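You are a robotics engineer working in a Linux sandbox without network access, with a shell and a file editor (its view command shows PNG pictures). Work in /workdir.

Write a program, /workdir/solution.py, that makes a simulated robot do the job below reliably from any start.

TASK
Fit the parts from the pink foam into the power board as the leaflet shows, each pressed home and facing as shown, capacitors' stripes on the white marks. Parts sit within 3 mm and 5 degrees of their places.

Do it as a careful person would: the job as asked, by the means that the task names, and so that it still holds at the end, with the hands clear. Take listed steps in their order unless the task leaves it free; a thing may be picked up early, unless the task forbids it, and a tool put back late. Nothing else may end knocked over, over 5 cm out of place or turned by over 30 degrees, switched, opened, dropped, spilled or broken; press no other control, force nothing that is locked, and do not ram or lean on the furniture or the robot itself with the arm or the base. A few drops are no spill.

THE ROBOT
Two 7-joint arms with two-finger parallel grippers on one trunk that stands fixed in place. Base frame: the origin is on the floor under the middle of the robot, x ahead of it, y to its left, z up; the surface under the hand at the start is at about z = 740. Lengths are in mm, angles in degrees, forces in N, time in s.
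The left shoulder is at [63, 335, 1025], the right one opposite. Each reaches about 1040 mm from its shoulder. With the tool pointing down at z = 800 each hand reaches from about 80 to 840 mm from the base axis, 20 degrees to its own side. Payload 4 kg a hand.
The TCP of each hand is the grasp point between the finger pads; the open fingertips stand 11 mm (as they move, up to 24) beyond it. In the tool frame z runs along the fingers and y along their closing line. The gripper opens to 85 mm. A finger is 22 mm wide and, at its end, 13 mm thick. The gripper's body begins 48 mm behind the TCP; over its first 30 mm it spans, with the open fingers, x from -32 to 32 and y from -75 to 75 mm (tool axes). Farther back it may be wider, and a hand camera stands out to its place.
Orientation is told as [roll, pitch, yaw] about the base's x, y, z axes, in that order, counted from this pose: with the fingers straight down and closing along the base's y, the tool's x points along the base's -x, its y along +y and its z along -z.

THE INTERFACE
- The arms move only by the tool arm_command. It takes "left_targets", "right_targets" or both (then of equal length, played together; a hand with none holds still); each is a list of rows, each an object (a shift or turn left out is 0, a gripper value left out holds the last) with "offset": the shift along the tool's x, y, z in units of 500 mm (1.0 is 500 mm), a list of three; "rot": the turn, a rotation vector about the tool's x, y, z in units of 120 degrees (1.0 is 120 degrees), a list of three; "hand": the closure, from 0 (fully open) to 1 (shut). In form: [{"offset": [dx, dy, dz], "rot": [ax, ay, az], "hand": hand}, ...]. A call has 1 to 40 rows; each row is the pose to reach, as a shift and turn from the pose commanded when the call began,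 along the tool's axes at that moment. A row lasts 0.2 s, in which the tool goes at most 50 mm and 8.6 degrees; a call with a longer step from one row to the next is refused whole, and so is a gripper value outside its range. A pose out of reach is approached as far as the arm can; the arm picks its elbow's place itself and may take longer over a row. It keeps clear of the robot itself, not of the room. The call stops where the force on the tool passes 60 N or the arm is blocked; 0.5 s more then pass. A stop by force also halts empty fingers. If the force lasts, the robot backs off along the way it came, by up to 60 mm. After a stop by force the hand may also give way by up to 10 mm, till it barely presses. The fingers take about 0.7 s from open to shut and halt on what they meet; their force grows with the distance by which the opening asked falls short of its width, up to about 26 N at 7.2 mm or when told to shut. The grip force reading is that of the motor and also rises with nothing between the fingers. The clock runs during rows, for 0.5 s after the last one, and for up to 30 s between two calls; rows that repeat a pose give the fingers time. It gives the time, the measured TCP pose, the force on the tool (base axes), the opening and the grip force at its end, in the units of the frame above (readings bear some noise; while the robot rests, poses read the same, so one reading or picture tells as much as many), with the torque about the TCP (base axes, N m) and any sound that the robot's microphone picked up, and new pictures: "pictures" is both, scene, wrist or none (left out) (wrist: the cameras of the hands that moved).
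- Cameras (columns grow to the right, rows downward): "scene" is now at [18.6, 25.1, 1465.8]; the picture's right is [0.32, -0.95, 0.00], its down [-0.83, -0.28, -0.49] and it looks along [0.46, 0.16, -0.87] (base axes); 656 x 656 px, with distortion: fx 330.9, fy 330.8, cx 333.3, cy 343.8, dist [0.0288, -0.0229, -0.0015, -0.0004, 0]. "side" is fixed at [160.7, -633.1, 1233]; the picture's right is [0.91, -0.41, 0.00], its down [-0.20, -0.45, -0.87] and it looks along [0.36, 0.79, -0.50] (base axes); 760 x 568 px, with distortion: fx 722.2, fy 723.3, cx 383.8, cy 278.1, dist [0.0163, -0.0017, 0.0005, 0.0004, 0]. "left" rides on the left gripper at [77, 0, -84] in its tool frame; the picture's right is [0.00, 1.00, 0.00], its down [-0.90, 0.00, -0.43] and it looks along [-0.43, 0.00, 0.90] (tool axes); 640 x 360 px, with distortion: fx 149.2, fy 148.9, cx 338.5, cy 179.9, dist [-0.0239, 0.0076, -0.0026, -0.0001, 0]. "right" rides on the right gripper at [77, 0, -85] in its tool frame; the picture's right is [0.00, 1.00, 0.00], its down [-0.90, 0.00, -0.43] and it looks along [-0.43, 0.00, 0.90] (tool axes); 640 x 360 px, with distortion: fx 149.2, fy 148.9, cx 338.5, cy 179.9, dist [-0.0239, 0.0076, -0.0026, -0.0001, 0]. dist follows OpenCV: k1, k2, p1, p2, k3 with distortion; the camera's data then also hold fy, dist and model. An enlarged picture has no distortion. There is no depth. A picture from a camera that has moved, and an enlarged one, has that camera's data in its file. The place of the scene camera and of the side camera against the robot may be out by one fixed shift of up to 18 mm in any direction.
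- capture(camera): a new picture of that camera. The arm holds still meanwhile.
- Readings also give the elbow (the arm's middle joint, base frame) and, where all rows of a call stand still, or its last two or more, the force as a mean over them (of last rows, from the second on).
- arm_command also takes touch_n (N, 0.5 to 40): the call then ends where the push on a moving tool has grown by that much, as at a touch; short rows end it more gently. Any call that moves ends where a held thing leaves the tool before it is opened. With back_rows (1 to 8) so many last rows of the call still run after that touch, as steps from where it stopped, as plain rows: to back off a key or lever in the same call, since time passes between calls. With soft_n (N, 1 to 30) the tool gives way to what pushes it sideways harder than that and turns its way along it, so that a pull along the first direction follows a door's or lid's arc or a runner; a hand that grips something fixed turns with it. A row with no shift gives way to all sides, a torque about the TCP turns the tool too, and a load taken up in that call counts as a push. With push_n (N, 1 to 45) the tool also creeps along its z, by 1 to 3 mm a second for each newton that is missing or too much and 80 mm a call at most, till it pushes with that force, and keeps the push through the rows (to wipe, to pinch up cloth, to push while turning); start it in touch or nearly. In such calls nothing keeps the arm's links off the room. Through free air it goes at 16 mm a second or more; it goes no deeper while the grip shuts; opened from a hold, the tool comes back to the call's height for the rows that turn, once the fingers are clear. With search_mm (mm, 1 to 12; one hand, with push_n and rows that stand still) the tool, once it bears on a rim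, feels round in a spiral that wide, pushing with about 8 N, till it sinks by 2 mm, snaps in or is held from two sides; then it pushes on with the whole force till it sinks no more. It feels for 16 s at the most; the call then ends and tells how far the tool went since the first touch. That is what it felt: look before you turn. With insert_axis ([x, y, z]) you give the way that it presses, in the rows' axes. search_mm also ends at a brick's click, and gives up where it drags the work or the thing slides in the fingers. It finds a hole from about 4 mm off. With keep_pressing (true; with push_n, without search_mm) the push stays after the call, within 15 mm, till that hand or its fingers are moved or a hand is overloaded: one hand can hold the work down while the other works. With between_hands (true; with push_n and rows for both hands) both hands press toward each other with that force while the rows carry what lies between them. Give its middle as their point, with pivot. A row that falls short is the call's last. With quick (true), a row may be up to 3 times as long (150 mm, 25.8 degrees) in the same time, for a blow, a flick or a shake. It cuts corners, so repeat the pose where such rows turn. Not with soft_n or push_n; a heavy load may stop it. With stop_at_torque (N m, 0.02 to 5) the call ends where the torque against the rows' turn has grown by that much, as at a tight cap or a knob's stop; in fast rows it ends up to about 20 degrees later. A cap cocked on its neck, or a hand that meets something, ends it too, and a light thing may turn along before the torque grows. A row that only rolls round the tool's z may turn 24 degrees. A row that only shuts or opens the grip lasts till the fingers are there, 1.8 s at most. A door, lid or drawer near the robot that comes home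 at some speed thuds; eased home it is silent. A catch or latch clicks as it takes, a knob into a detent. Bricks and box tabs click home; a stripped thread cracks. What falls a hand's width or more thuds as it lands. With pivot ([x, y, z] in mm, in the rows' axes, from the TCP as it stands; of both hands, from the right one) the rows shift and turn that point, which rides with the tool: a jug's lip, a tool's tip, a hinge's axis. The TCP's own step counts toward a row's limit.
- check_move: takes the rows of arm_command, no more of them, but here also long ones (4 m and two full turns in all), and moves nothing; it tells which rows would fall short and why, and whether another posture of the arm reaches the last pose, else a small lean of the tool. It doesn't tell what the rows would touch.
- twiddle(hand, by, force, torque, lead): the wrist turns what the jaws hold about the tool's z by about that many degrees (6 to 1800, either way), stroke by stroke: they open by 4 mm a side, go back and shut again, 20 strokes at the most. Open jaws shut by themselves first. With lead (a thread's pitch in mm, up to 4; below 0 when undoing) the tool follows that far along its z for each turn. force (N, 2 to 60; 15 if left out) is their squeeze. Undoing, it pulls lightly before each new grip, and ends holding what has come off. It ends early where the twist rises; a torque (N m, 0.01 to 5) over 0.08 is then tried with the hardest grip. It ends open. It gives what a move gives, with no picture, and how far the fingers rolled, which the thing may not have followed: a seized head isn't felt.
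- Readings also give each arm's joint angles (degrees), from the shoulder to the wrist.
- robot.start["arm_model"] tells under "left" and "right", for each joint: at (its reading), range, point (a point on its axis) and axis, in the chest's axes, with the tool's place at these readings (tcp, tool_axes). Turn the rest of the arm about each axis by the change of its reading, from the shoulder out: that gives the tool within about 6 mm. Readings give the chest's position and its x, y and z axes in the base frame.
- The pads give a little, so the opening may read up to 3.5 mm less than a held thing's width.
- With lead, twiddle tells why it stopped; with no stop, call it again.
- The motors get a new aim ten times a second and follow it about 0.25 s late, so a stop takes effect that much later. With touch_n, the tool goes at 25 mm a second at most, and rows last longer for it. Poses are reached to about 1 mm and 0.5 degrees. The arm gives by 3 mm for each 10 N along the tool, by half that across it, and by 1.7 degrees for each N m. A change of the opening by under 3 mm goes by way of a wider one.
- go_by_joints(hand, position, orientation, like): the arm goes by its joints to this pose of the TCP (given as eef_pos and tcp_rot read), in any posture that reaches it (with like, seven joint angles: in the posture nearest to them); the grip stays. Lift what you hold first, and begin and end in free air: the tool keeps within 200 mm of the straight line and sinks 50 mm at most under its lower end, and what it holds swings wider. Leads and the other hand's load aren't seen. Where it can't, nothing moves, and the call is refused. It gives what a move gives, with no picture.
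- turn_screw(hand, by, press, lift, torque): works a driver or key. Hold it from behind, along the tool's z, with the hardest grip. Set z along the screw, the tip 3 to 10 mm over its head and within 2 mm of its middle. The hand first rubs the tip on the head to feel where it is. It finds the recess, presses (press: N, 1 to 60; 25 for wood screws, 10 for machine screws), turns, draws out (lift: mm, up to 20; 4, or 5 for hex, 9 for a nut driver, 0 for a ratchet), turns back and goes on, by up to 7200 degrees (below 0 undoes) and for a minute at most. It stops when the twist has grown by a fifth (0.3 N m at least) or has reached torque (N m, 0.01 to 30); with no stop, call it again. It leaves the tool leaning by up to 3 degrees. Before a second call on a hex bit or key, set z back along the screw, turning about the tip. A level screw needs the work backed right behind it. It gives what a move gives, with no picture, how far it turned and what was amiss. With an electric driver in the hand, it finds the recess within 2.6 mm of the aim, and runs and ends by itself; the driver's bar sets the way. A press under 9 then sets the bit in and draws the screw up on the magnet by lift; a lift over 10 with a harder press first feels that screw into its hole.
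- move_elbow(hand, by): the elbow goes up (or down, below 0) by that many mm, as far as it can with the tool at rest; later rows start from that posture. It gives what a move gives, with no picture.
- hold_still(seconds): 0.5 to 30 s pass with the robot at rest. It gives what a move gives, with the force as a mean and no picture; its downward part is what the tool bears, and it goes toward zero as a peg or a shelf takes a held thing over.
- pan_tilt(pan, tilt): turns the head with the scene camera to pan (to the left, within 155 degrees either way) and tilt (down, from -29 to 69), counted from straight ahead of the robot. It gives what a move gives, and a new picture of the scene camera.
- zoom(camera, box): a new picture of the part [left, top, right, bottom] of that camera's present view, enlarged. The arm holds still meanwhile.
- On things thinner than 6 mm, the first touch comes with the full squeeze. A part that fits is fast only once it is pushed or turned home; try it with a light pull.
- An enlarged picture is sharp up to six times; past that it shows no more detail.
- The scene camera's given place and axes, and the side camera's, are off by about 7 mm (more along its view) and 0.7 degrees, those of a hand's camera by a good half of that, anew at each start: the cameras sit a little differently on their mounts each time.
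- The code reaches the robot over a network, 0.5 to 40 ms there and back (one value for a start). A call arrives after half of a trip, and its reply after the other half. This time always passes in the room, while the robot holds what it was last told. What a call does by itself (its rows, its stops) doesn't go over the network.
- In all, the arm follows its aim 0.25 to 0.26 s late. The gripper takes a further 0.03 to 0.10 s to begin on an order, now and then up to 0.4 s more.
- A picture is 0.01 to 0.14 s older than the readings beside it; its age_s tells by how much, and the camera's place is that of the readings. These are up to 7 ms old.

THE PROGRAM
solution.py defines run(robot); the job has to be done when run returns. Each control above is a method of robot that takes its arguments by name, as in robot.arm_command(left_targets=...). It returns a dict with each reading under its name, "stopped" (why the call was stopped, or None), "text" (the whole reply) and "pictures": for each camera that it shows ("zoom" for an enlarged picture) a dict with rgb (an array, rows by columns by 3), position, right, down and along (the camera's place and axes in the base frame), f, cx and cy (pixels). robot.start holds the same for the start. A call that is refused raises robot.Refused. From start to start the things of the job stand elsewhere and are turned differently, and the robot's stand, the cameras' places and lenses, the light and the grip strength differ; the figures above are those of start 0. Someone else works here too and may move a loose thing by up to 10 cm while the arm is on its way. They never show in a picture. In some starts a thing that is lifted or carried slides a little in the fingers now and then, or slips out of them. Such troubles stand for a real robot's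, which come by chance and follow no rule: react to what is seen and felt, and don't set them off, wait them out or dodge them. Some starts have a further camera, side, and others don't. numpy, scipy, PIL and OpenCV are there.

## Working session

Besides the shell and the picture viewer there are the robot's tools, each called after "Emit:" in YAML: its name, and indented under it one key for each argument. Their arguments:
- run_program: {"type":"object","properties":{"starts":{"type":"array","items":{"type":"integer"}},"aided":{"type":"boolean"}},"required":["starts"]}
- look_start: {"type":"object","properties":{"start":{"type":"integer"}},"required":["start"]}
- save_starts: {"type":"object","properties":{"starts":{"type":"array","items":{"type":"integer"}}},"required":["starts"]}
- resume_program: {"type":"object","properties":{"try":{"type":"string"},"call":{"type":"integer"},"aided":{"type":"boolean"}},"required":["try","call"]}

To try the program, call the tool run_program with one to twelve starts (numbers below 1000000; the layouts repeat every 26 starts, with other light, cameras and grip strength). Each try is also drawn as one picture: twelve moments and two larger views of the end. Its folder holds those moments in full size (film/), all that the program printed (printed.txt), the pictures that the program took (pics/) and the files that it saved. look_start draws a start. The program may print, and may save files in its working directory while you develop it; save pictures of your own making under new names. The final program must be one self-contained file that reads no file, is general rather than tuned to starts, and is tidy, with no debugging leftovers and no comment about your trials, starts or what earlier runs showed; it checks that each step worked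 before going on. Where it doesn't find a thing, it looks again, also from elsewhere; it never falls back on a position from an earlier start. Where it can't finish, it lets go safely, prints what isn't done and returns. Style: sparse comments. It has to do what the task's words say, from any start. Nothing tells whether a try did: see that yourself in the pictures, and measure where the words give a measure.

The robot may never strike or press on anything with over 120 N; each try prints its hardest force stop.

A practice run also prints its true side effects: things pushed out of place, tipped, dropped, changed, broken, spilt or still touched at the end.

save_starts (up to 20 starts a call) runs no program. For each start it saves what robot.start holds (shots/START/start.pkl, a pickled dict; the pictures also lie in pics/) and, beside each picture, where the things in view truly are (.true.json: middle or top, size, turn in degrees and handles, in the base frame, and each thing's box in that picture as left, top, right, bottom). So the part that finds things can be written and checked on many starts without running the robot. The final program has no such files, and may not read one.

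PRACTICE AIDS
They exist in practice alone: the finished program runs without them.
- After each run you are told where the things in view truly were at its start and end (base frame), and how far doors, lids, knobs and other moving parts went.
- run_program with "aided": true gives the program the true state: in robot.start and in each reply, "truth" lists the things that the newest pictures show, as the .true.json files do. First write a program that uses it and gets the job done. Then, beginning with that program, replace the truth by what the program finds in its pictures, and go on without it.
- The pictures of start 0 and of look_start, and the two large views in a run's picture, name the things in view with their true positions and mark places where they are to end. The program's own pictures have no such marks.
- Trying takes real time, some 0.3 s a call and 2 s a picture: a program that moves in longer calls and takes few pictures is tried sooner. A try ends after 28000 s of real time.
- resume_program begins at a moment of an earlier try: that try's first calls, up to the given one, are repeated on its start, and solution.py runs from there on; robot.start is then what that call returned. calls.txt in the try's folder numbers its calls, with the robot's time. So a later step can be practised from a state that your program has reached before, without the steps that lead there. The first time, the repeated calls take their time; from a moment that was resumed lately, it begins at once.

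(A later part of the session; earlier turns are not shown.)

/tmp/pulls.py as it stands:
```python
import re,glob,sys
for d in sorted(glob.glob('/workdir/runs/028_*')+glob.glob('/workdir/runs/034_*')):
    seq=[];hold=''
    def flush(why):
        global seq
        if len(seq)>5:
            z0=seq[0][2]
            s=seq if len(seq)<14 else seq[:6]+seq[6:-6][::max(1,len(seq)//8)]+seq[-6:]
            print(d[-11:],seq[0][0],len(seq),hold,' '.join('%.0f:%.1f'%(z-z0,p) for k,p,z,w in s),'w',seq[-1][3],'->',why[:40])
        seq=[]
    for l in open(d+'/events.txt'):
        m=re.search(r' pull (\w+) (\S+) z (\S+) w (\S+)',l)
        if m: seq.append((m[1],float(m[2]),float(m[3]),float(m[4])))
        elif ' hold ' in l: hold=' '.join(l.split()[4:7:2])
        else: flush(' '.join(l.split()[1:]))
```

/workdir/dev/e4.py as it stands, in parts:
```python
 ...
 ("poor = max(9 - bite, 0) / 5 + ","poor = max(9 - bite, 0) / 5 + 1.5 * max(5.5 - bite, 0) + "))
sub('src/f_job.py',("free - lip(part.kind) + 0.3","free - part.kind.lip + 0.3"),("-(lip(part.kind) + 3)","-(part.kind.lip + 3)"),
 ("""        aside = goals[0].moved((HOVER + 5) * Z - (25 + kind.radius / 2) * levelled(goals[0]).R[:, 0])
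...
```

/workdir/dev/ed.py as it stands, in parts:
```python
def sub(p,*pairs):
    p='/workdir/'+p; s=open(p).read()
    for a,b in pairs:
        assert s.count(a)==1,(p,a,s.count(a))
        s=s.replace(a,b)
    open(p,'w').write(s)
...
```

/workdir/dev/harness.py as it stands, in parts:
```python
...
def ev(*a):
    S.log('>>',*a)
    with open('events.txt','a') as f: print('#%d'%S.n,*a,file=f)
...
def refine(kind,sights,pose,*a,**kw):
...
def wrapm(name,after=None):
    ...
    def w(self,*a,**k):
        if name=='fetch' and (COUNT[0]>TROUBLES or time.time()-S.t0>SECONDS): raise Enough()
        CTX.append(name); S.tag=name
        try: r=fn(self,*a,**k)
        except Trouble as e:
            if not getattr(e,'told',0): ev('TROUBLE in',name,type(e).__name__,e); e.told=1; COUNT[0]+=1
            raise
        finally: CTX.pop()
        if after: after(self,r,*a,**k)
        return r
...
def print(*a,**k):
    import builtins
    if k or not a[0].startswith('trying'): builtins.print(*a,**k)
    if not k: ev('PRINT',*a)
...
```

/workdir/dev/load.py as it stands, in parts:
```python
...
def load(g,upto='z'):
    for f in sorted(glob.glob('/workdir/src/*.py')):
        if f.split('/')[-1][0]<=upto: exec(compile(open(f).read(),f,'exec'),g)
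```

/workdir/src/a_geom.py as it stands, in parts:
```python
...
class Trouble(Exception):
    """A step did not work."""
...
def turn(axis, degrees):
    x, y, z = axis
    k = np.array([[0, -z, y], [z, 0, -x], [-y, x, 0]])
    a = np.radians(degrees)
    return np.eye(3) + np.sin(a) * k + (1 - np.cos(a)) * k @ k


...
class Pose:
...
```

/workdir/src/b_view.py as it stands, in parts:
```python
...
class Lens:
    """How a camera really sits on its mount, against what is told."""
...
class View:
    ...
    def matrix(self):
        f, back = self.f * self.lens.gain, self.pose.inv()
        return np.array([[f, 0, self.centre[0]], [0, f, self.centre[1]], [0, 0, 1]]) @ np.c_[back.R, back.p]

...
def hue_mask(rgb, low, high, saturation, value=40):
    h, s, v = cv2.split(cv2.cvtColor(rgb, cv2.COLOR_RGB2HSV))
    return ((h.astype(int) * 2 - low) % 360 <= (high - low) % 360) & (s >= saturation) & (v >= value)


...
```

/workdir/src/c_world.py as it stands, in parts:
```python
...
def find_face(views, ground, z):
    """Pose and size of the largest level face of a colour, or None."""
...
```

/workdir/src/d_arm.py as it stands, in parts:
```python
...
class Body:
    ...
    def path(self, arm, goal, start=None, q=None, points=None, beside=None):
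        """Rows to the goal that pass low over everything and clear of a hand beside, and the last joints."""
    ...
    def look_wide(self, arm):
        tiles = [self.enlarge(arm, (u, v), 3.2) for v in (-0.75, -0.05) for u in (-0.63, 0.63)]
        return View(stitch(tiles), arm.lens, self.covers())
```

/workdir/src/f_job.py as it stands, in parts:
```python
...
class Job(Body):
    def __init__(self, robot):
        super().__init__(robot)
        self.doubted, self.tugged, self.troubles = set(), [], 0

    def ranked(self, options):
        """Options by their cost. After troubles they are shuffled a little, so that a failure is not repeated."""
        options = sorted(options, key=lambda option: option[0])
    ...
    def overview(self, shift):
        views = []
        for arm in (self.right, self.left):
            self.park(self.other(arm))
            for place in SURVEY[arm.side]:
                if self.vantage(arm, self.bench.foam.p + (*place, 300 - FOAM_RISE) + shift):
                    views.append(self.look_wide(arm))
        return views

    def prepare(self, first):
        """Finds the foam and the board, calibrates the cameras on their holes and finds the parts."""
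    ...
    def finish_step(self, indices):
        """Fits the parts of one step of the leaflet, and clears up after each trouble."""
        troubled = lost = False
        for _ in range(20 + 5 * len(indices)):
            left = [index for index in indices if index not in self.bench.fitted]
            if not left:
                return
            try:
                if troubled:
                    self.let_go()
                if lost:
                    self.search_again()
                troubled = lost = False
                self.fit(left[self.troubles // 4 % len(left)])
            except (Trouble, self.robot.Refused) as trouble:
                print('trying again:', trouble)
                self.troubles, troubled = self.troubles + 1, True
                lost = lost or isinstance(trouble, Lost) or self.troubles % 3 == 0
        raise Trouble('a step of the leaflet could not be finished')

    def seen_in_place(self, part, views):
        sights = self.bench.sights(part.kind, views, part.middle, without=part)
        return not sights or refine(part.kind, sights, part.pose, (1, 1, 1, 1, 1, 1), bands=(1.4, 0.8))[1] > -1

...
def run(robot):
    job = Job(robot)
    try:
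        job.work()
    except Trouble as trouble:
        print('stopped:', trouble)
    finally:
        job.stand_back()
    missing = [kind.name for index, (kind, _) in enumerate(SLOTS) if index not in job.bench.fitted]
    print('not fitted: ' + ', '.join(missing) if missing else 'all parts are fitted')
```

View /workdir/pics/t.png

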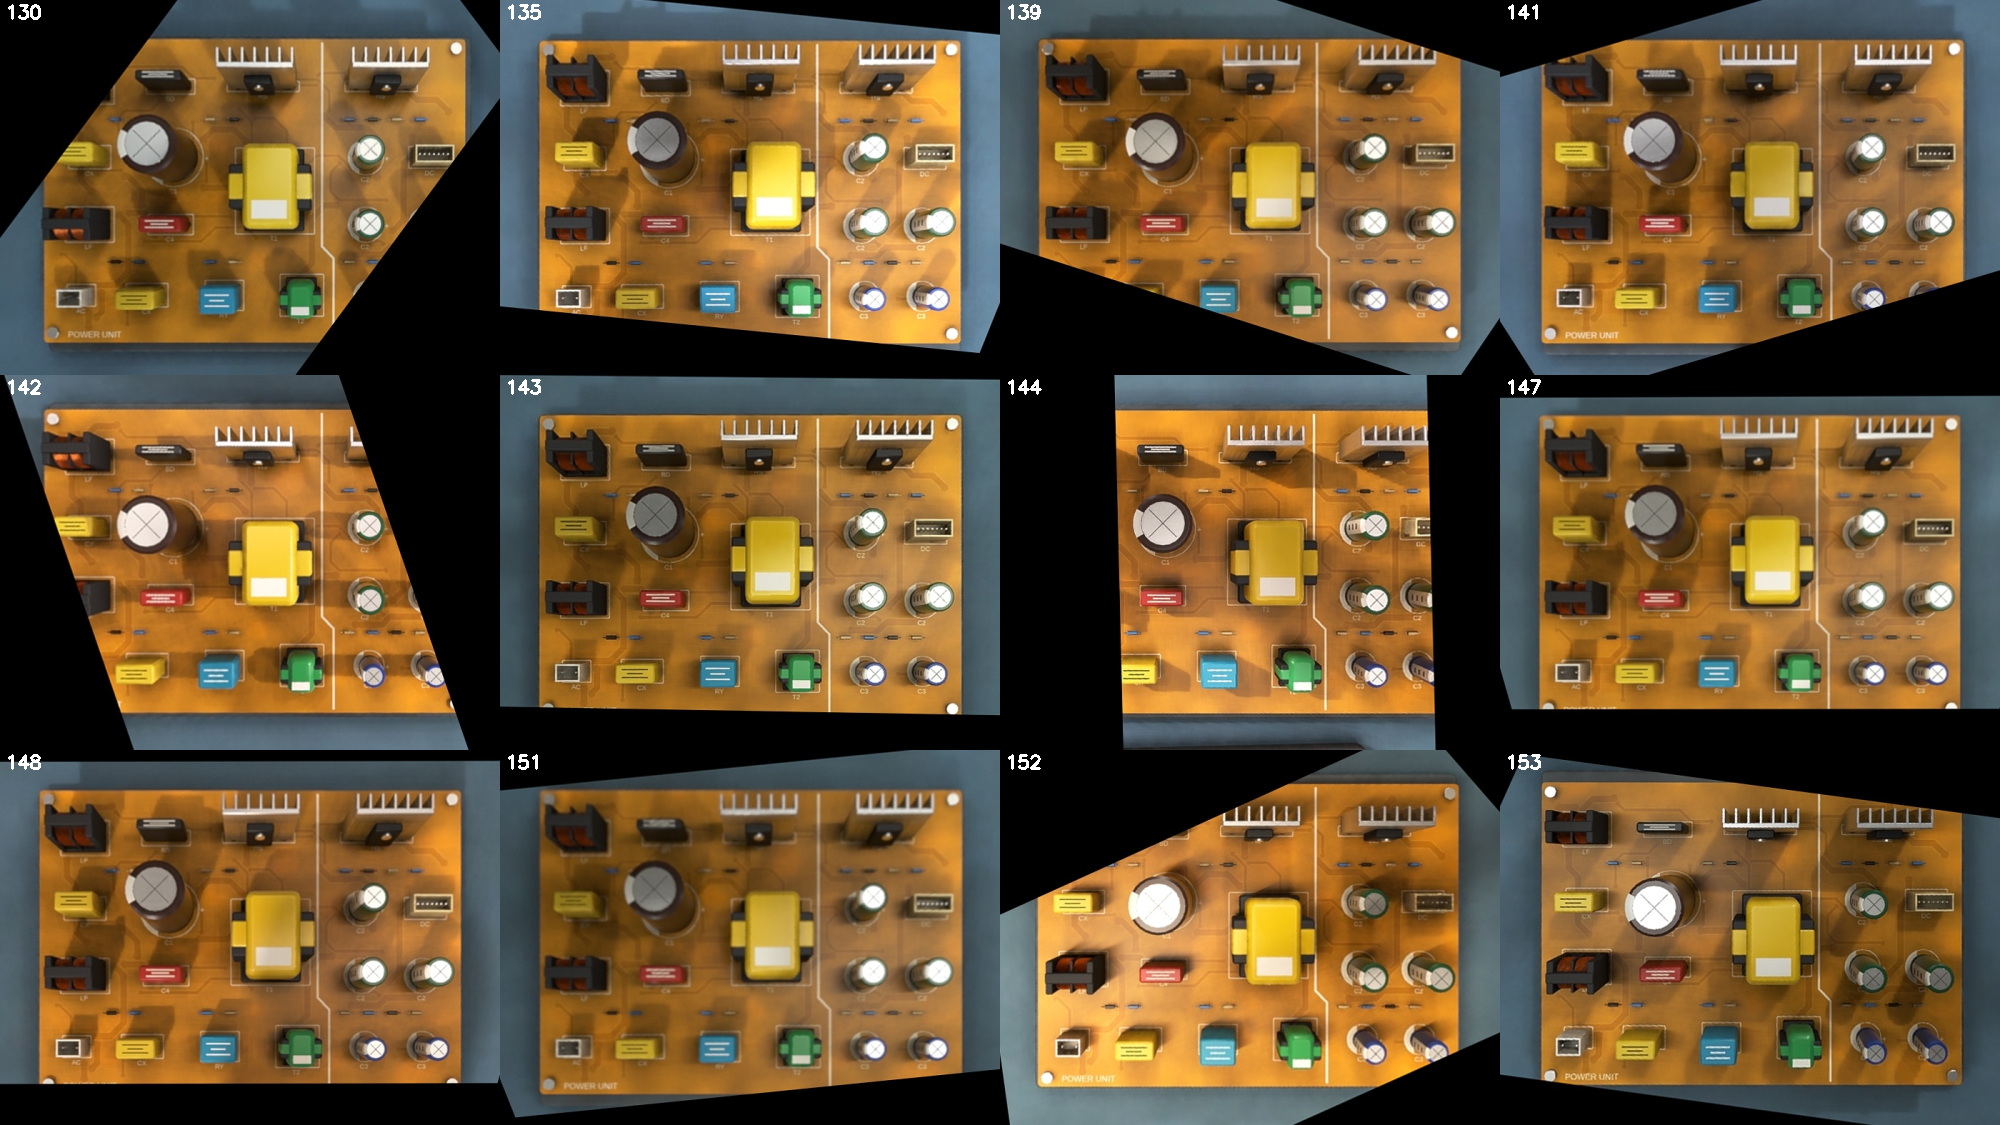

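```bash
cd /workdir; sed -i "s#glob.glob('/workdir/runs/028_\*')+glob.glob('/workdir/runs/034_\*')#glob.glob('/workdir/runs/%s_*'%sys.argv[1])#; s/len(seq)>5:/len(seq)>5 or seq and 'TROUBLE' in why:/" /tmp/pulls.py; cp /tmp/pulls.py dev/pulls.py; python3 dev/pulls.py 038 | cut -c1-260
```

```text
38_start130 CX 8 6.7 15 0:0.1 1:7.8 2:2.8 2:5.4 3:7.6 4:4.8 5:-0.5 8:-0.1 w 22.0 -> held left w 22.0 at [-0.2 -0. 30.2] z [ 
38_start130 C3 4 8.0 15 0:-1.5 3:0.5 5:1.2 6:2.8 w 12.8 -> TROUBLE in loosen Trouble the blue capac
38_start130 C3 6 8.0 14 0:-6.6 -0:-2.1 0:0.1 4:0.2 7:0.1 10:0.1 w 12.6 -> held left w 12.6 at [-0.3 0. 31.2] z [ 0
38_start135 T2 11 7.3 11 0:-0.2 1:8.1 1:6.8 2:5.7 2:6.3 3:5.5 3:6.6 3:5.4 4:6.5 6:1.7 8:-0.0 w 22.6 -> held right w 22.6 at [-0.2 0. 29.9] z [ 
38_start139 LF 17 4.5 8 0:-0.1 1:5.3 1:5.2 1:3.9 1:2.9 2:5.3 2:3.5 2:3.2 3:3.8 3:3.3 4:5.6 4:4.0 5:-1.0 8:0.0 10:-0.1 w 17.9 -> held right w 17.9 at [ 8.9 -0. 32.5] z [
38_start141 AC 120 1.0 1 0:-0.1 3:1.0 2:1.3 3:1.2 3:1.1 3:1.2 2:1.1 2:1.1 1:1.1 4:1.1 4:1.2 2:1.1 2:1.0 4:1.1 4:1.2 4:1.2 4:1.2 4:1.2 4:1.1 4:1.2 w 13.9 -> TROUBLE in loosen Trouble the mains conn
38_start141 AC 32 3.6 13 0:-5.4 0:-0.6 0:0.1 0:-0.0 2:2.5 2:2.4 2:2.7 4:2.8 5:2.6 4:7.1 4:3.7 5:4.3 5:2.8 5:2.8 6:2.5 9:2.7 9:-0.1 w 10.5 -> held left w 10.5 at [ 0.4 -0. 30.8] z [ 
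38_start142 RY 13 6.6 9 0:0.1 1:8.4 1:5.0 2:6.3 2:5.2 2:7.0 3:5.7 3:4.5 3:7.0 4:5.6 6:-2.5 8:-0.0 11:0.1 w 15.0 -> held right w 15.0 at [-7.4 -0. 31.4] z [
38_start143 DC 6 7.0 12 0:-0.5 0:2.9 1:4.7 2:6.0 6:-0.2 8:-0.1 w 9.9 -> held right w 9.9 at [-0.1 0. 30.7] z [ -
38_start144 AC 25 8.0 15 0:-0.0 0:8.3 0:8.3 0:8.0 0:7.9 1:7.7 1:7.3 1:6.0 1:8.3 2:7.6 2:8.5 2:6.6 2:6.0 2:9.3 3:9.1 3:6.3 9:8.0 w 16.5 -> TROUBLE in loosen Trouble the left arm w
38_start147 CX 4 8.0 15 0:-0.4 2:1.9 5:2.3 7:2.2 w 22.0 -> TROUBLE in loosen Trouble the mains capa
38_start147 CX 7 8.0 15 0:-9.8 0:-4.1 1:0.8 2:3.3 7:3.8 7:-0.1 11:0.2 w 11.3 -> held left w 11.3 at [-0.2 -0. 30.6] z [ 
38_start151 LF 10 6.8 17 0:-0.2 1:7.4 2:6.3 2:4.6 2:5.2 3:5.3 4:5.2 4:5.2 6:0.1 10:-0.1 w 25.7 -> held left w 25.7 at [ 0.3 -0. 34.6] z [ 
38_start152 C1 4 7.8 13 0:-0.6 2:1.4 5:2.6 8:2.0 w 29.6 -> TROUBLE in loosen Trouble the bulk capac
```

```bash
cd /workdir; awk -F'[# ]' '$2>=1160 && $2<=1260' runs/038_start152/events.txt | cut -c1-150; echo; dev/lg 038_start144 134 140 | cut -c1-260; awk -F'[# ]' '$2>=138 && $2<=210' runs/038_start144/events.txt | cut -c1-150
```

```text
#1167  fit inspect C1 score 0.42 margin 0.05 mid [ 534.8 -239.2  773.9] z [ 0.1 -0.  10. ] d [-0.  0.  0.] [-0.2  0.2 -0.9] cpu 1.4
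#1167 plan C1 fit right cost 0.8 tilt 1 w 29.5/39 at [ 535.2 -239.3  803.7]
#1170  fit pick C1 score 0.42 d [0.  0.  0.3] [-0.4  0.9 -1. ]
#1172  creep pick short 0.0 err [-0.  -0.5 -1.6]
#1179  creep hold_foam short 5.7 err [1.2 0.9 5.7]
#1180  hold True strength 7.8 force 13 gap 103
#1181  pull C1 -0.58 z 803.5 w 29.6 other 12
#1183  pull C1 1.42 z 805.9 w 29.6 other 11
#1185  pull C1 2.60 z 808.5 w 29.6 other 12
#1187  pull C1 2.04 z 811.5 w 29.6 other 13
#1188 TROUBLE in loosen Trouble the bulk capacitor sticks fast
#1188 PRINT trying again: the bulk capacitor sticks fast
#1199  fit inspect C1 score 0.39 margin 0.05 mid [ 528.1 -248.   773.7] z [ 0.1 -0.2 10. ] d [-0.3  0.6 -0.1] [ 2.3  0.7 -1.4] cpu 1.4
#1199 plan C1 fit right cost 2.3 tilt 1 w 29.6/40 at [ 528.4 -248.5  803.5]
#1203  fit pick C1 score 0.42 d [-0.1 -0.2  0.6] [-0.6  1.3 -0.8]
#1206  creep pick short 0.0 err [-1.   1.6 -0.4]
#1212  creep hold_foam short 5.4 err [-0.8 -0.3  5.4]
#1213  hold True strength 7.6 force 13 gap 107
#1237  pull C1 -8.02 z 802.5 w 29.3 other 12
#1239  pull C1 -3.28 z 802.6 w 29.3 other 11
#1241  pull C1 -0.35 z 804.4 w 29.3 other 11
#1243  pull C1 -0.29 z 807.5 w 29.3 other 11
#1245  pull C1 -0.31 z 810.7 w 29.3 other 12
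#1248  held right w 29.3 at [-0.4 -0.  49.6] z [ -0.   0. -10.]
#1252  fit measure C1 score 0.34 margin 0.13 mid [ 456.7 -119.6  816.4] z [ 1.3 -7.2  6.8] d [ 2.6 -0.4  1.3] [-1.7  2.7  1.4] cpu 0.7
#1257  dots 2 9 2
#1257  holes True [-0.   0.6  0. ]
#1260  creep insert short 0.0 err [ 1.2  0.3 -1.4]

#134 t=207.2 L1 [453.4 -14.4 788.9] [1.1 0.9 23.0] F[1.3 0.6 -7.1] w13.9 q[29 48 -20 87 19 49 101] 
#135 hold t=209.7 
>> pull AC 6.33 z 788.9 w 13.9 other 13
#136 t=210.4 L1 [453.4 -14.5 789.0] [1.2 0.9 23.0] F[0.5 0.9 -8.0] w13.9 q[29 48 -20 87 19 50 101] 
#137 hold t=213.0 
>> pull AC 7.95 z 794.9 w 16.5 other 13
#138 t=213.7 L1 [453.3 -16.8 793.4] [1.1 1.0 22.9] F[-0.29 -0.44 0.25] w0.0 q[29 48 -20 87 19 50 101] stopped in row 1 (left hand): the held thing left the tool; the commanded pose is now the measured one
>> TROUBLE in loosen Trouble the left arm was held up: stopped in row 1 (left hand): the held thing left the tool; the commanded pose is now the measured one
>> PRINT trying again: the left arm was held up: stopped in row 1 (left hand): the held thing left the tool; the commanded pose is now the measured one
#139 t=214.6 L1 [453.2 -16.6 793.3] [1.1 1.0 22.9] F[0.13 -0.25 -0.21] w6.0 q[29 48 -20 87 19 50 101] 
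#140 t=217.1 L1 [454.4 -17.4 839.4] [1.1 1.0 22.9] F[0.4 0.5 -0.3] w6.0 q[28 44 -22 84 18 56 102] {'touch_n': 25}
#138 TROUBLE in loosen Trouble the left arm was held up: stopped in row 1 (left hand): the held thing left the tool; the commanded pose is now the mea
#138 PRINT trying again: the left arm was held up: stopped in row 1 (left hand): the held thing left the tool; the commanded pose is now the measured 
#151  fit inspect AC score 0.50 margin 0.07 mid [462.3  -8.3 758.4] z [8.2 5.7 0.2] d [-0.   0.2 -0. ] [-178.5    0.5   -0.6] cpu 0.6
#151 plan AC move right cost 3.3 tilt 2 w 14.0/24 at [461.8  -8.1 779.8]
#155  fit pick AC score 0.49 d [-0.3 -0.2 -0.4] [0.8 0.3 0.7]
#160  creep pick short 0.0 err [ 0.5  0.2 -0.1]
#163  pull AC 0.06 z 785.7 w 14.4 other 1
#164  held right w 14.4 at [-7.1  0.  21.3] z [10. -0. -0.]
#167  creep put_down short 4.3 err [ 0.4 -0.2  4.3]
#171 == fit 0 AC not yet clock 261.4 cpu 30 q3 15.2 -41.1
#178  fit inspect AC score 0.49 margin 0.31 mid [ 467.7 -104.5  758.5] z [ 8.2  5.7 -0.1] d [ 0.  0. -0.] [  0.5   0.5 179.9] cpu 0.9
#178 plan AC give right cost 1.7 tilt 1 w 14.0/24 at [ 458.  -111.2  779.4]
#181  fit pick AC score 0.50 d [ 0.3 -0.   0.4] [-0.4  0.2  0.2]
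#184  creep pick short 0.0 err [-0.5 -0.6 -0.5]
#190  pull AC 0.01 z 784.8 w 14.1 other 1
#191  held right w 14.1 at [-5.6  0.  19.9] z [-10.  -0.   0.]
#197  fit measure AC score 0.38 margin 0.15 mid [458.5 -64.  818.6] z [1.7 6.8 7.1] d [ 0.7 -1.   6.2] [-2.   0.8  1.2] cpu 0.4
#200  creep hand_over short 0.0 err [ 0.7 -0.3  0.5]
#205 TROUBLE in hand_over Trouble the taking hand did not close on the mains connector as planned
#205 PRINT trying again: the taking hand did not close on the mains connector as planned
```

```bash
cd /workdir; awk -F'[# ]' '$2>=60 && $2<=90' runs/038_start141/events.txt | grep -v ' pull' | cut -c1-150;  awk -F'[# ]' '$2>=326 && $2<=362' runs/038_start141/events.txt | grep -v ' pull' | cut -c1-150; awk -F'[# ]' '$2>=755 && $2<=880' runs/038_start141/events.txt | grep -v ' pull\|PRINT' | cut -c1-150
```

```text
#69 NULL AC:-0.09 DC:0.02 C4:-0.10 CX:-0.11 CX:-0.07 BD:-0.10 RY:-0.14 C3:-0.12 C3:9.00 C2:-0.14 C2:-0.05 C2:-0.11 LF:-0.12 LF:-0.15 T2:-0.16 T1:-0.23
#69 stock 19 foam [ 374.  -119.   753.2] [194. 264.] board [352.7 249.3 769.7] -106.9 table 740.0 T10.36[ 443 -315  761] C10.40[ 551 -271  755] BD0.44
#75  fit inspect AC score 0.40 margin 0.07 mid [ 352.9 -243.6  761.4] z [ 0.2  0.  10. ] d [-0.1  0.  -0. ] [180.    0.8   1.5] cpu 0.7
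#75 plan AC fit left cost 4.7 tilt 1 w 14.0/24 at [ 353.4 -243.6  785.4]
#78  fit pick AC score 0.38 d [ 0.1 -0.3 -0.2] [-2.8 -0.4  0.3]
#82  creep pick short 0.0 err [-1.1  2.2 -0.9]
#85  hold False strength 1.0 force 1 gap 342
#326 TROUBLE in loosen Trouble the mains connector sticks fast
#326 PRINT trying again: the mains connector sticks fast
#335  fit inspect AC score 0.37 margin 0.06 mid [ 352.3 -243.9  762.9] z [ 0.5 -0.  10. ] d [ 0.1 -0.1 -0.1] [-0.2 -1.6  0.1] cpu 0.7
#335 plan AC fit left cost 4.8 tilt 3 w 10.0/20 at [ 353.5 -244.   786.8]
#337  fit pick AC score 0.45 d [0.  0.1 0.1] [ 0.7 -0.3 -0.6]
#342  creep pick short 0.0 err [-0.5  0.7 -0.4]
#348  creep hold_foam short 5.7 err [-0.3  0.1  5.7]
#349  hold True strength 3.6 force 13 gap 89
#755  creep press short 9.0 err [0.5 0.8 9. ]
#756 == fit 5 BD DONE clock 1165.4 cpu 69 q3 27.3 1.7
#765  fit inspect RY score 0.49 margin 0.06 mid [351.3  73.  747.6] z [-10.   -0.3  -0.1] d [ 0.1 -0.1  0.1] [ 0.4  0.2 -1.1] cpu 0.7
#765 plan RY move left cost 4.6 tilt 1 w 20.0/26 at [339.1  73.  767. ]
#768  fit pick RY score 0.41 d [ 0.4 -0.2  0.3] [-2.   0.9 -0.1]
#771  creep pick short 14.0 err [-0.  -0.5 14. ]
#771 TROUBLE in pick Trouble a finger met something beside the relay
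#781  fit inspect RY score 0.48 margin 0.05 mid [351.1  73.1 747.3] z [-10.   -0.2  -0.2] d [ 0.   0.1 -0.1] [-0.6  0.2  0.1] cpu 0.9
#781 plan RY move left cost 4.6 tilt 1 w 20.0/26 at [337.8  73.  767.4]
#784  fit pick RY score 0.53 d [-0.5 -0.5 -0.9] [0.6 0.3 0.1]
#787  creep pick short 14.0 err [-0.   0.3 14. ]
#787 TROUBLE in pick Trouble a finger met something beside the relay
#797  fit inspect RY score 0.54 margin 0.10 mid [351.2  73.1 747.5] z [-10.   -0.2   0.1] d [-0.   0.1 -0. ] [-0.2  0.   1. ] cpu 0.7
#797 plan RY move right cost 5.6 tilt 30 w 20.0/26 at [332.2  73.3 769.1]
#801  fit pick RY score 0.53 d [-0.2 -0.9 -0.3] [-2.  -0.   0.4]
#805  creep pick short 5.2 err [-1.4 -0.3  5.2]
#805 TROUBLE in pick Trouble a finger met something beside the relay
#848 stock 13 foam [ 368.  -121.3  753.2] [194.  264.3] board [352.8 249.4 769.7] -106.9 table 740.0 T10.39[ 398 -347  761] C10.39[ 551 -271  755] HS0
#855  fit inspect RY score 0.47 margin 0.05 mid [351.2  73.1 747.3] z [-10.   -0.2  -0.3] d [-0.1  0.1  0.1] [-0.8  0.3 -0.6] cpu 0.6
#855 plan RY move right cost 5.7 tilt 2 w 25.9/36 at [353.6  72.9 766.4]
#861  fit pick RY score 0.52 d [ 0.1 -0.4 -0.3] [-0.2 -0.4  1.2]
#865  creep pick short 0.0 err [ 1.4 -0.9 -0. ]
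#871  held right w 26.2 at [ 0.1  7.2 18.4] z [  0. -10.  -0.]
#874  creep put_down short 4.5 err [ 0.5 -0.4  4.5]
#878 == fit 6 RY not yet clock 1328.7 cpu 85 q3 41.5 -7.0
```

```bash
cd /workdir; dev/lg 038_start141 769 772 | cut -c1-200; ls runs/038_start141/fit | awk -F_ '$1>=760 && $1<=865' | tr '\n' ' '; python3 - <<'E'
import cv2,glob,numpy as np,json,os
d='/workdir/runs/038_start141/'
print(sorted(os.listdir(d))[:20])
fs=sorted(glob.glob(d+'pics/*.png'),key=lambda f:int(os.path.basename(f).split('_')[0]))
sel=[f for f in fs if 760<=int(os.path.basename(f).split('_')[0])<=770]
print([os.path.basename(f) for f in sel])
ims=[cv2.resize(cv2.imread(f),(640,360)) for f in sel[:4]]
while len(ims)<4: ims.append(ims[0]*0)
cv2.imwrite('/workdir/pics/t.png',np.vstack([np.hstack(ims[:2]),np.hstack(ims[2:])]))
E
```

```text
#769 t=1185.8 L1 [339.0 73.2 785.3] [-1.2 -0.7 2.1] F[-0.5 -0.4 -0.1] w26.0 q[6 48 -54 119 59 44 80] 
#770 t=1186.5 L1 [338.8 72.9 784.3] [-1.3 -0.7 2.1] F[-0.3 -0.5 0.2] w26.0 q[6 48 -54 119 59 44 80] 
#771 t=1187.6 L6 [339.1 72.5 781.0] [-1.3 -0.8 2.1] F[0.6 0.3 -0.1] w26.4 q[7 48 -53 119 59 43 80] {'touch_n': 5} stopped in row 3 (left hand): the force on the tool changed by as much as was asked; t
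>> creep pick short 14.0 err [-0. -0.5 14. ]
>> TROUBLE in pick Trouble a finger met something beside the relay
>> PRINT trying again: a finger met something beside the relay
#772 t=1188.6 L1 [339.1 72.5 781.0] [-1.3 -0.7 2.1] F[-0.12 0.17 0.07] w32.5 q[7 48 -53 119 59 43 80] 
0765_inspect_RY.jpg 0768_pick_RY.jpg 0781_inspect_RY.jpg 0784_pick_RY.jpg 0797_inspect_RY.jpg 0801_pick_RY.jpg 0855_inspect_RY.jpg 0861_pick_RY.jpg ['calls.txt', 'end.jpg', 'events.txt', 'film', 'film.png', 'fit', 'fits.pkl', 'lens.pkl', 'log.txt', 'pics', 'plans.pkl', 'printed.txt', 'recs.pkl', 'relief_0069.png', 'relief_0848.png', 'solution.py', 'start.pkl', 'stock_0069.jpg', 'stock_0848.jpg', 'survey.pkl']
['761_zoom.png', '763_zoom.png', '766_zoom.png']
```

View /workdir/pics/t.png

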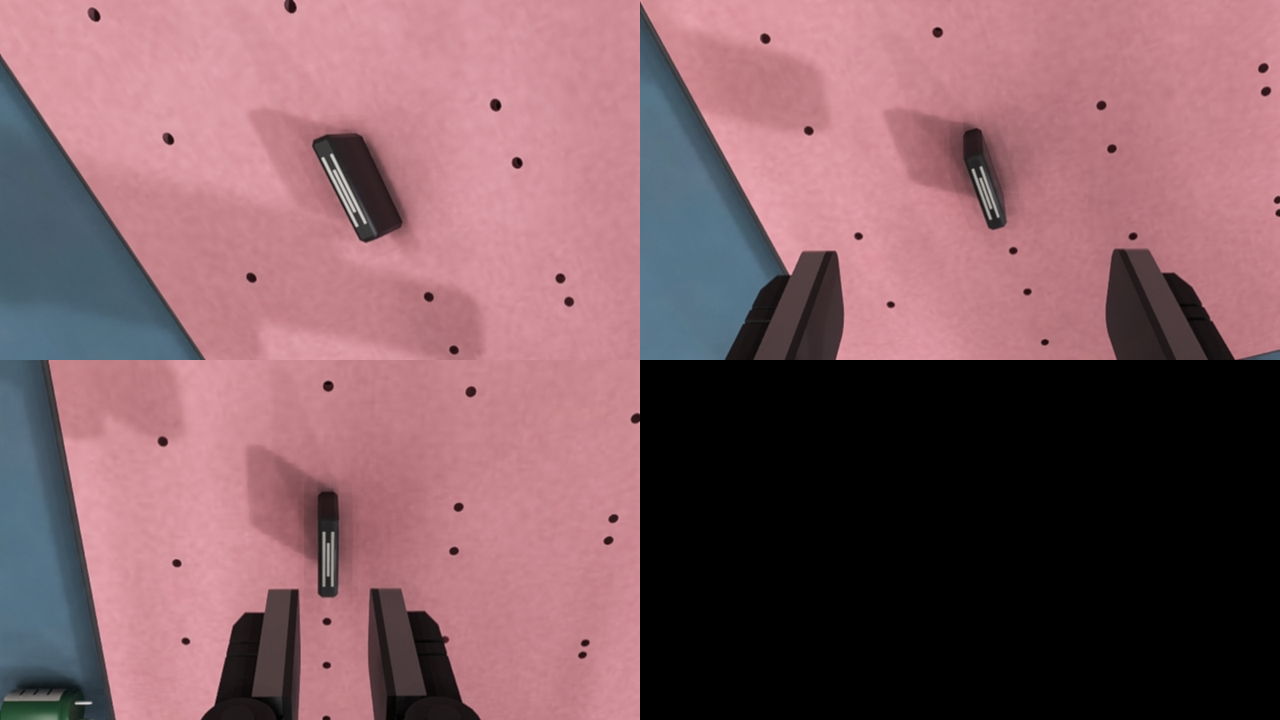

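```bash
cd /workdir; python3 - <<'E'
import cv2,glob,numpy as np,json,os
d='/workdir/runs/038_start141/'
fs=sorted(glob.glob(d+'pics/*.png'),key=lambda f:int(os.path.basename(f).split('_')[0]))
sel=[f for f in fs if 800<=int(os.path.basename(f).split('_')[0])<=835]
out=[]
for f in sel:
    j=json.load(open(f[:-3]+'json')); p=np.array(j['position']); 
    if np.linalg.norm(p[:2]-(351,73))<130 and p[2]<1000: out.append(f)
print([os.path.basename(f) for f in out])
ims=[cv2.resize(cv2.imread(f),(560,315)) for f in out[-4:]]
while len(ims)<4: ims.append(ims[0]*0)
cv2.imwrite('/workdir/pics/t.png',np.vstack([np.hstack(ims[:2]),np.hstack(ims[2:])]))
E
```

```text
['813_zoom.png', '816_zoom.png', '818_zoom.png', '822_zoom.png', '830_zoom.png', '832_zoom.png', '834_zoom.png']
```

View /workdir/pics/t.png

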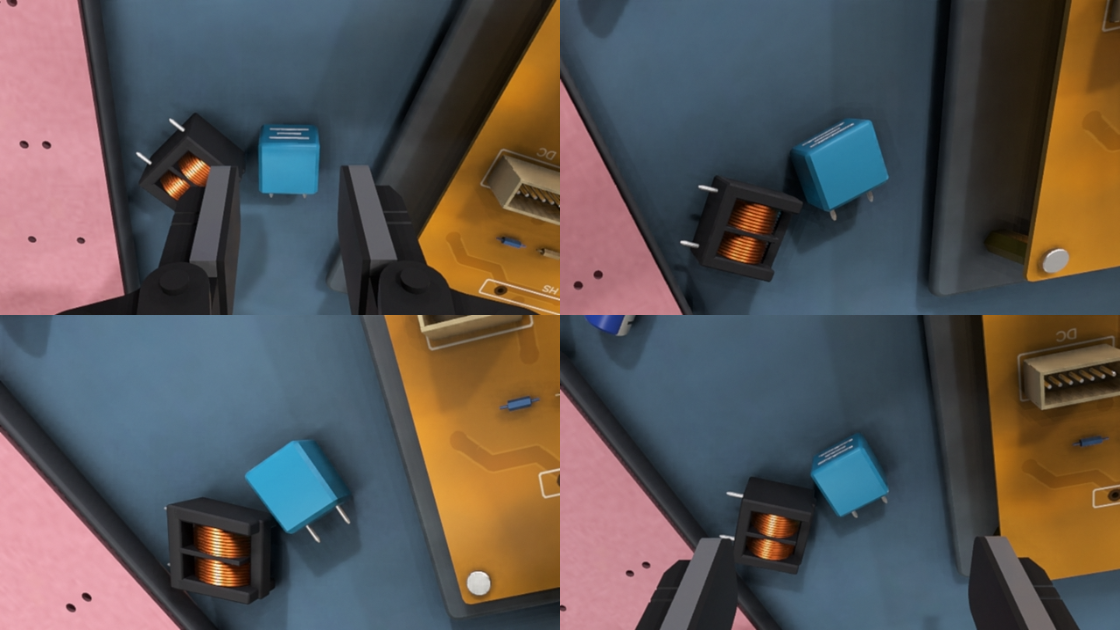

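```bash
cd /workdir; cat > dev/drift.py <<'E'
import cv2,glob,numpy as np,sys
def rect(f):
    im=cv2.imread(f); h,s,v=cv2.split(cv2.cvtColor(im,cv2.COLOR_BGR2HSV))
    m=(((h.astype(int)*2-330)%360<=40)&(s>30)&(s<150)&(v>110)).astype(np.uint8)
    m=cv2.morphologyEx(m,cv2.MORPH_OPEN,np.ones((3,3)))
    c=max(cv2.findContours(m,0,1)[0],key=cv2.contourArea); h=cv2.convexHull(c); M=cv2.moments(h)
    (x,y),(w,hh),a=cv2.minAreaRect(h)
    if w<hh: w,hh,a=hh,w,a-90
    return np.array([M['m10']/M['m00'],M['m01']/M['m00']]),w,hh,a
out=[]
for d in sorted(sum((glob.glob('/workdir/runs/%s_*'%r) for r in sys.argv[1:]),[])):
    fs=sorted(glob.glob(d+'/film/*.png')); a,b=rect(fs[0]),rect(fs[-1])
    s=(b[0]-a[0])*[264/b[1],194/b[2]]
    out.append('%s:%.0f/%.0f%s'%(d.split('start')[1],np.linalg.norm(s),(b[3]-a[3]+90)%180-90,'' if abs(a[1]/b[1]-1)<.08 and abs(a[2]/b[2]-1)<.1 else '?'))
print(' '.join(out))
E
python3 dev/drift.py 028 036 037 038
```

```text
28:1/-0 29:2/-0 30:2/0 32:2/-0 33:2/0 34:1/0 36:2/-1 41:1/0 42:2/0 45:1/0 46:3/-0 79:1/-0 17:1/-0 43:5/-0 69:4/-0 95:5/3 126:18/-5 128:1/-0 130:13/-10 135:0/0 139:0/0 141:5/-1 142:1/-0 143:2/-0 144:2/0 147:1/-1 148:0/-0 151:3/-0 152:16/-0 153:0/1
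```

```bash
cd /workdir; cat > /tmp/e.py <<'E'
from ed import *
sub('src/f_job.py',
("refine(part.kind, sights, part.pose, (1, 1, 1, 1, 1, 1), bands=(1.4, 0.8))[1] > -1","refine(part.kind, sights, part.pose, np.ones(6), bands=(1.4, 0.8))[1] > -0.03"),
("        self.doubted, self.tugged, self.troubles = set(), [], 0\n","""        self.doubted, self.tugged, self.troubles = set(), [], 0
        # The last three come from pictures that show too little to compute with.
        self.mishaps = Trouble, robot.Refused, ValueError, IndexError, cv2.error
"""),
("""            except (Trouble, self.robot.Refused) as trouble:
                print('trying""","""            except self.mishaps as trouble:
                print('trying"""),
("""            except (Trouble, self.robot.Refused) as trouble:
                print('looking""","""            except self.mishaps as trouble:
                print('looking"""),
("""            except (Trouble, self.robot.Refused) as trouble:
                print('while""","""            except self.mishaps as trouble:
                print('while"""),
("    except Trouble as trouble:\n        print('stopped","    except job.mishaps as trouble:\n        print('stopped"),
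("""                    views.append(self.look_wide(arm))
        return views""","""                    views.append(self.look_wide(arm))
        if not views:
            raise Trouble('the cameras found no place to look from')
        return views"""))
sub('dev/harness.py',("""        finally: CTX.pop()""","""        except (ValueError,IndexError,cv2.error) as e:
            if not getattr(e,'told',0): ev('TROUBLE CRASH in',name,traceback.format_exc()[-600:]); e.told=1; COUNT[0]+=1
            raise
        finally: CTX.pop()"""))
E
dev/py /tmp/e.py; cat dev/ends.py; cat > dev/ends2.py <<'E'
"""End boards of bare runs, from the program's last pictures."""
import sys,glob,json,os; import load; load.load(globals())
tiles=[]
for d in sorted(glob.glob('/workdir/runs/'+sys.argv[1]),key=lambda d:int(d.split('start')[-1])):
    fs=sorted(glob.glob(d+'/pics/*_zoom.png'),key=lambda f:int(os.path.basename(f).split('_')[0]))[-3:]
    views=[View(dict(json.load(open(f[:-3]+'json')),rgb=cv2.imread(f)[...,::-1].copy()),Lens()) for f in fs]
    found=find_face(views,printed_board if 0 else orange,770)
    im=np.zeros((375,500,3),np.uint8)
    if found:
        b,size=found
        if size[0]<size[1]: b=b@Pose(R=turn(Z,90))
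        def flat(b):
            im=np.zeros((375,500,3),np.uint8)
            for v in views[::-1]:
                H=v.matrix@np.c_[np.r_[b.R[:,0]*.56,0],np.r_[-b.R[:,1]*.56,0],np.r_[b((-140,105,12)),1]]
                w=cv2.warpPerspective(v.rgb,H,(500,375),flags=cv2.INTER_CUBIC|cv2.WARP_INVERSE_MAP); m=cv2.erode((w.max(-1)>0).astype(np.uint8),np.ones((5,5)))>0; im[m]=w[m]
            return im
        im=flat(b); c=hue_mask(im,180,205,150,90)
        if c[:187].sum()>c[187:].sum(): im=flat(b@Pose(R=turn(Z,180)))
    cv2.putText(im,d.split('start')[-1],(5,20),0,.7,(255,255,255),2); tiles.append(im)
while len(tiles)%4: tiles.append(tiles[0]*0)
cv2.imwrite('/workdir/pics/t.png',np.vstack([np.hstack(tiles[k:k+4]) for k in range(0,len(tiles),4)])[...,::-1])
E
(cd dev; ./fk 2 2>&1 | tail -1); python3 dev/build.py; cp solution.py /tmp/solution_v2.py; cp -r src /tmp/src_ctx12b
```

```text
import cv2,glob,sys,numpy as np
fs=[f for r in sys.argv[1:] for f in sorted(glob.glob(f'/workdir/runs/{r}/end.jpg'),key=lambda f:int(f.split('start')[-1].split('/')[0]))]
ims=[]
for f in fs:
    im=cv2.resize(cv2.imread(f),(500,375),interpolation=cv2.INTER_AREA); cv2.putText(im,f.split('/')[-2][9:],(5,18),0,.6,(255,255,255),2); ims.append(im)
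ims+=[ims[0]*0]*(-len(ims)%4)
cv2.imwrite('/workdir/pics/t.png',np.vstack([np.hstack(ims[i:i+4]) for i in range(0,len(ims),4)]))
1    19 t 1304 cpu 28 arms gap 192 C4:mL4 CX:fL2 BD:fL0 HOLD1/0.9s C3:mR3 C2:fL1 HOLD1/0.8s LF:gR3 T2:mL3 T1:mR3 HOLD1/2.6s T1:fL0
2296 lines; long: 0
```

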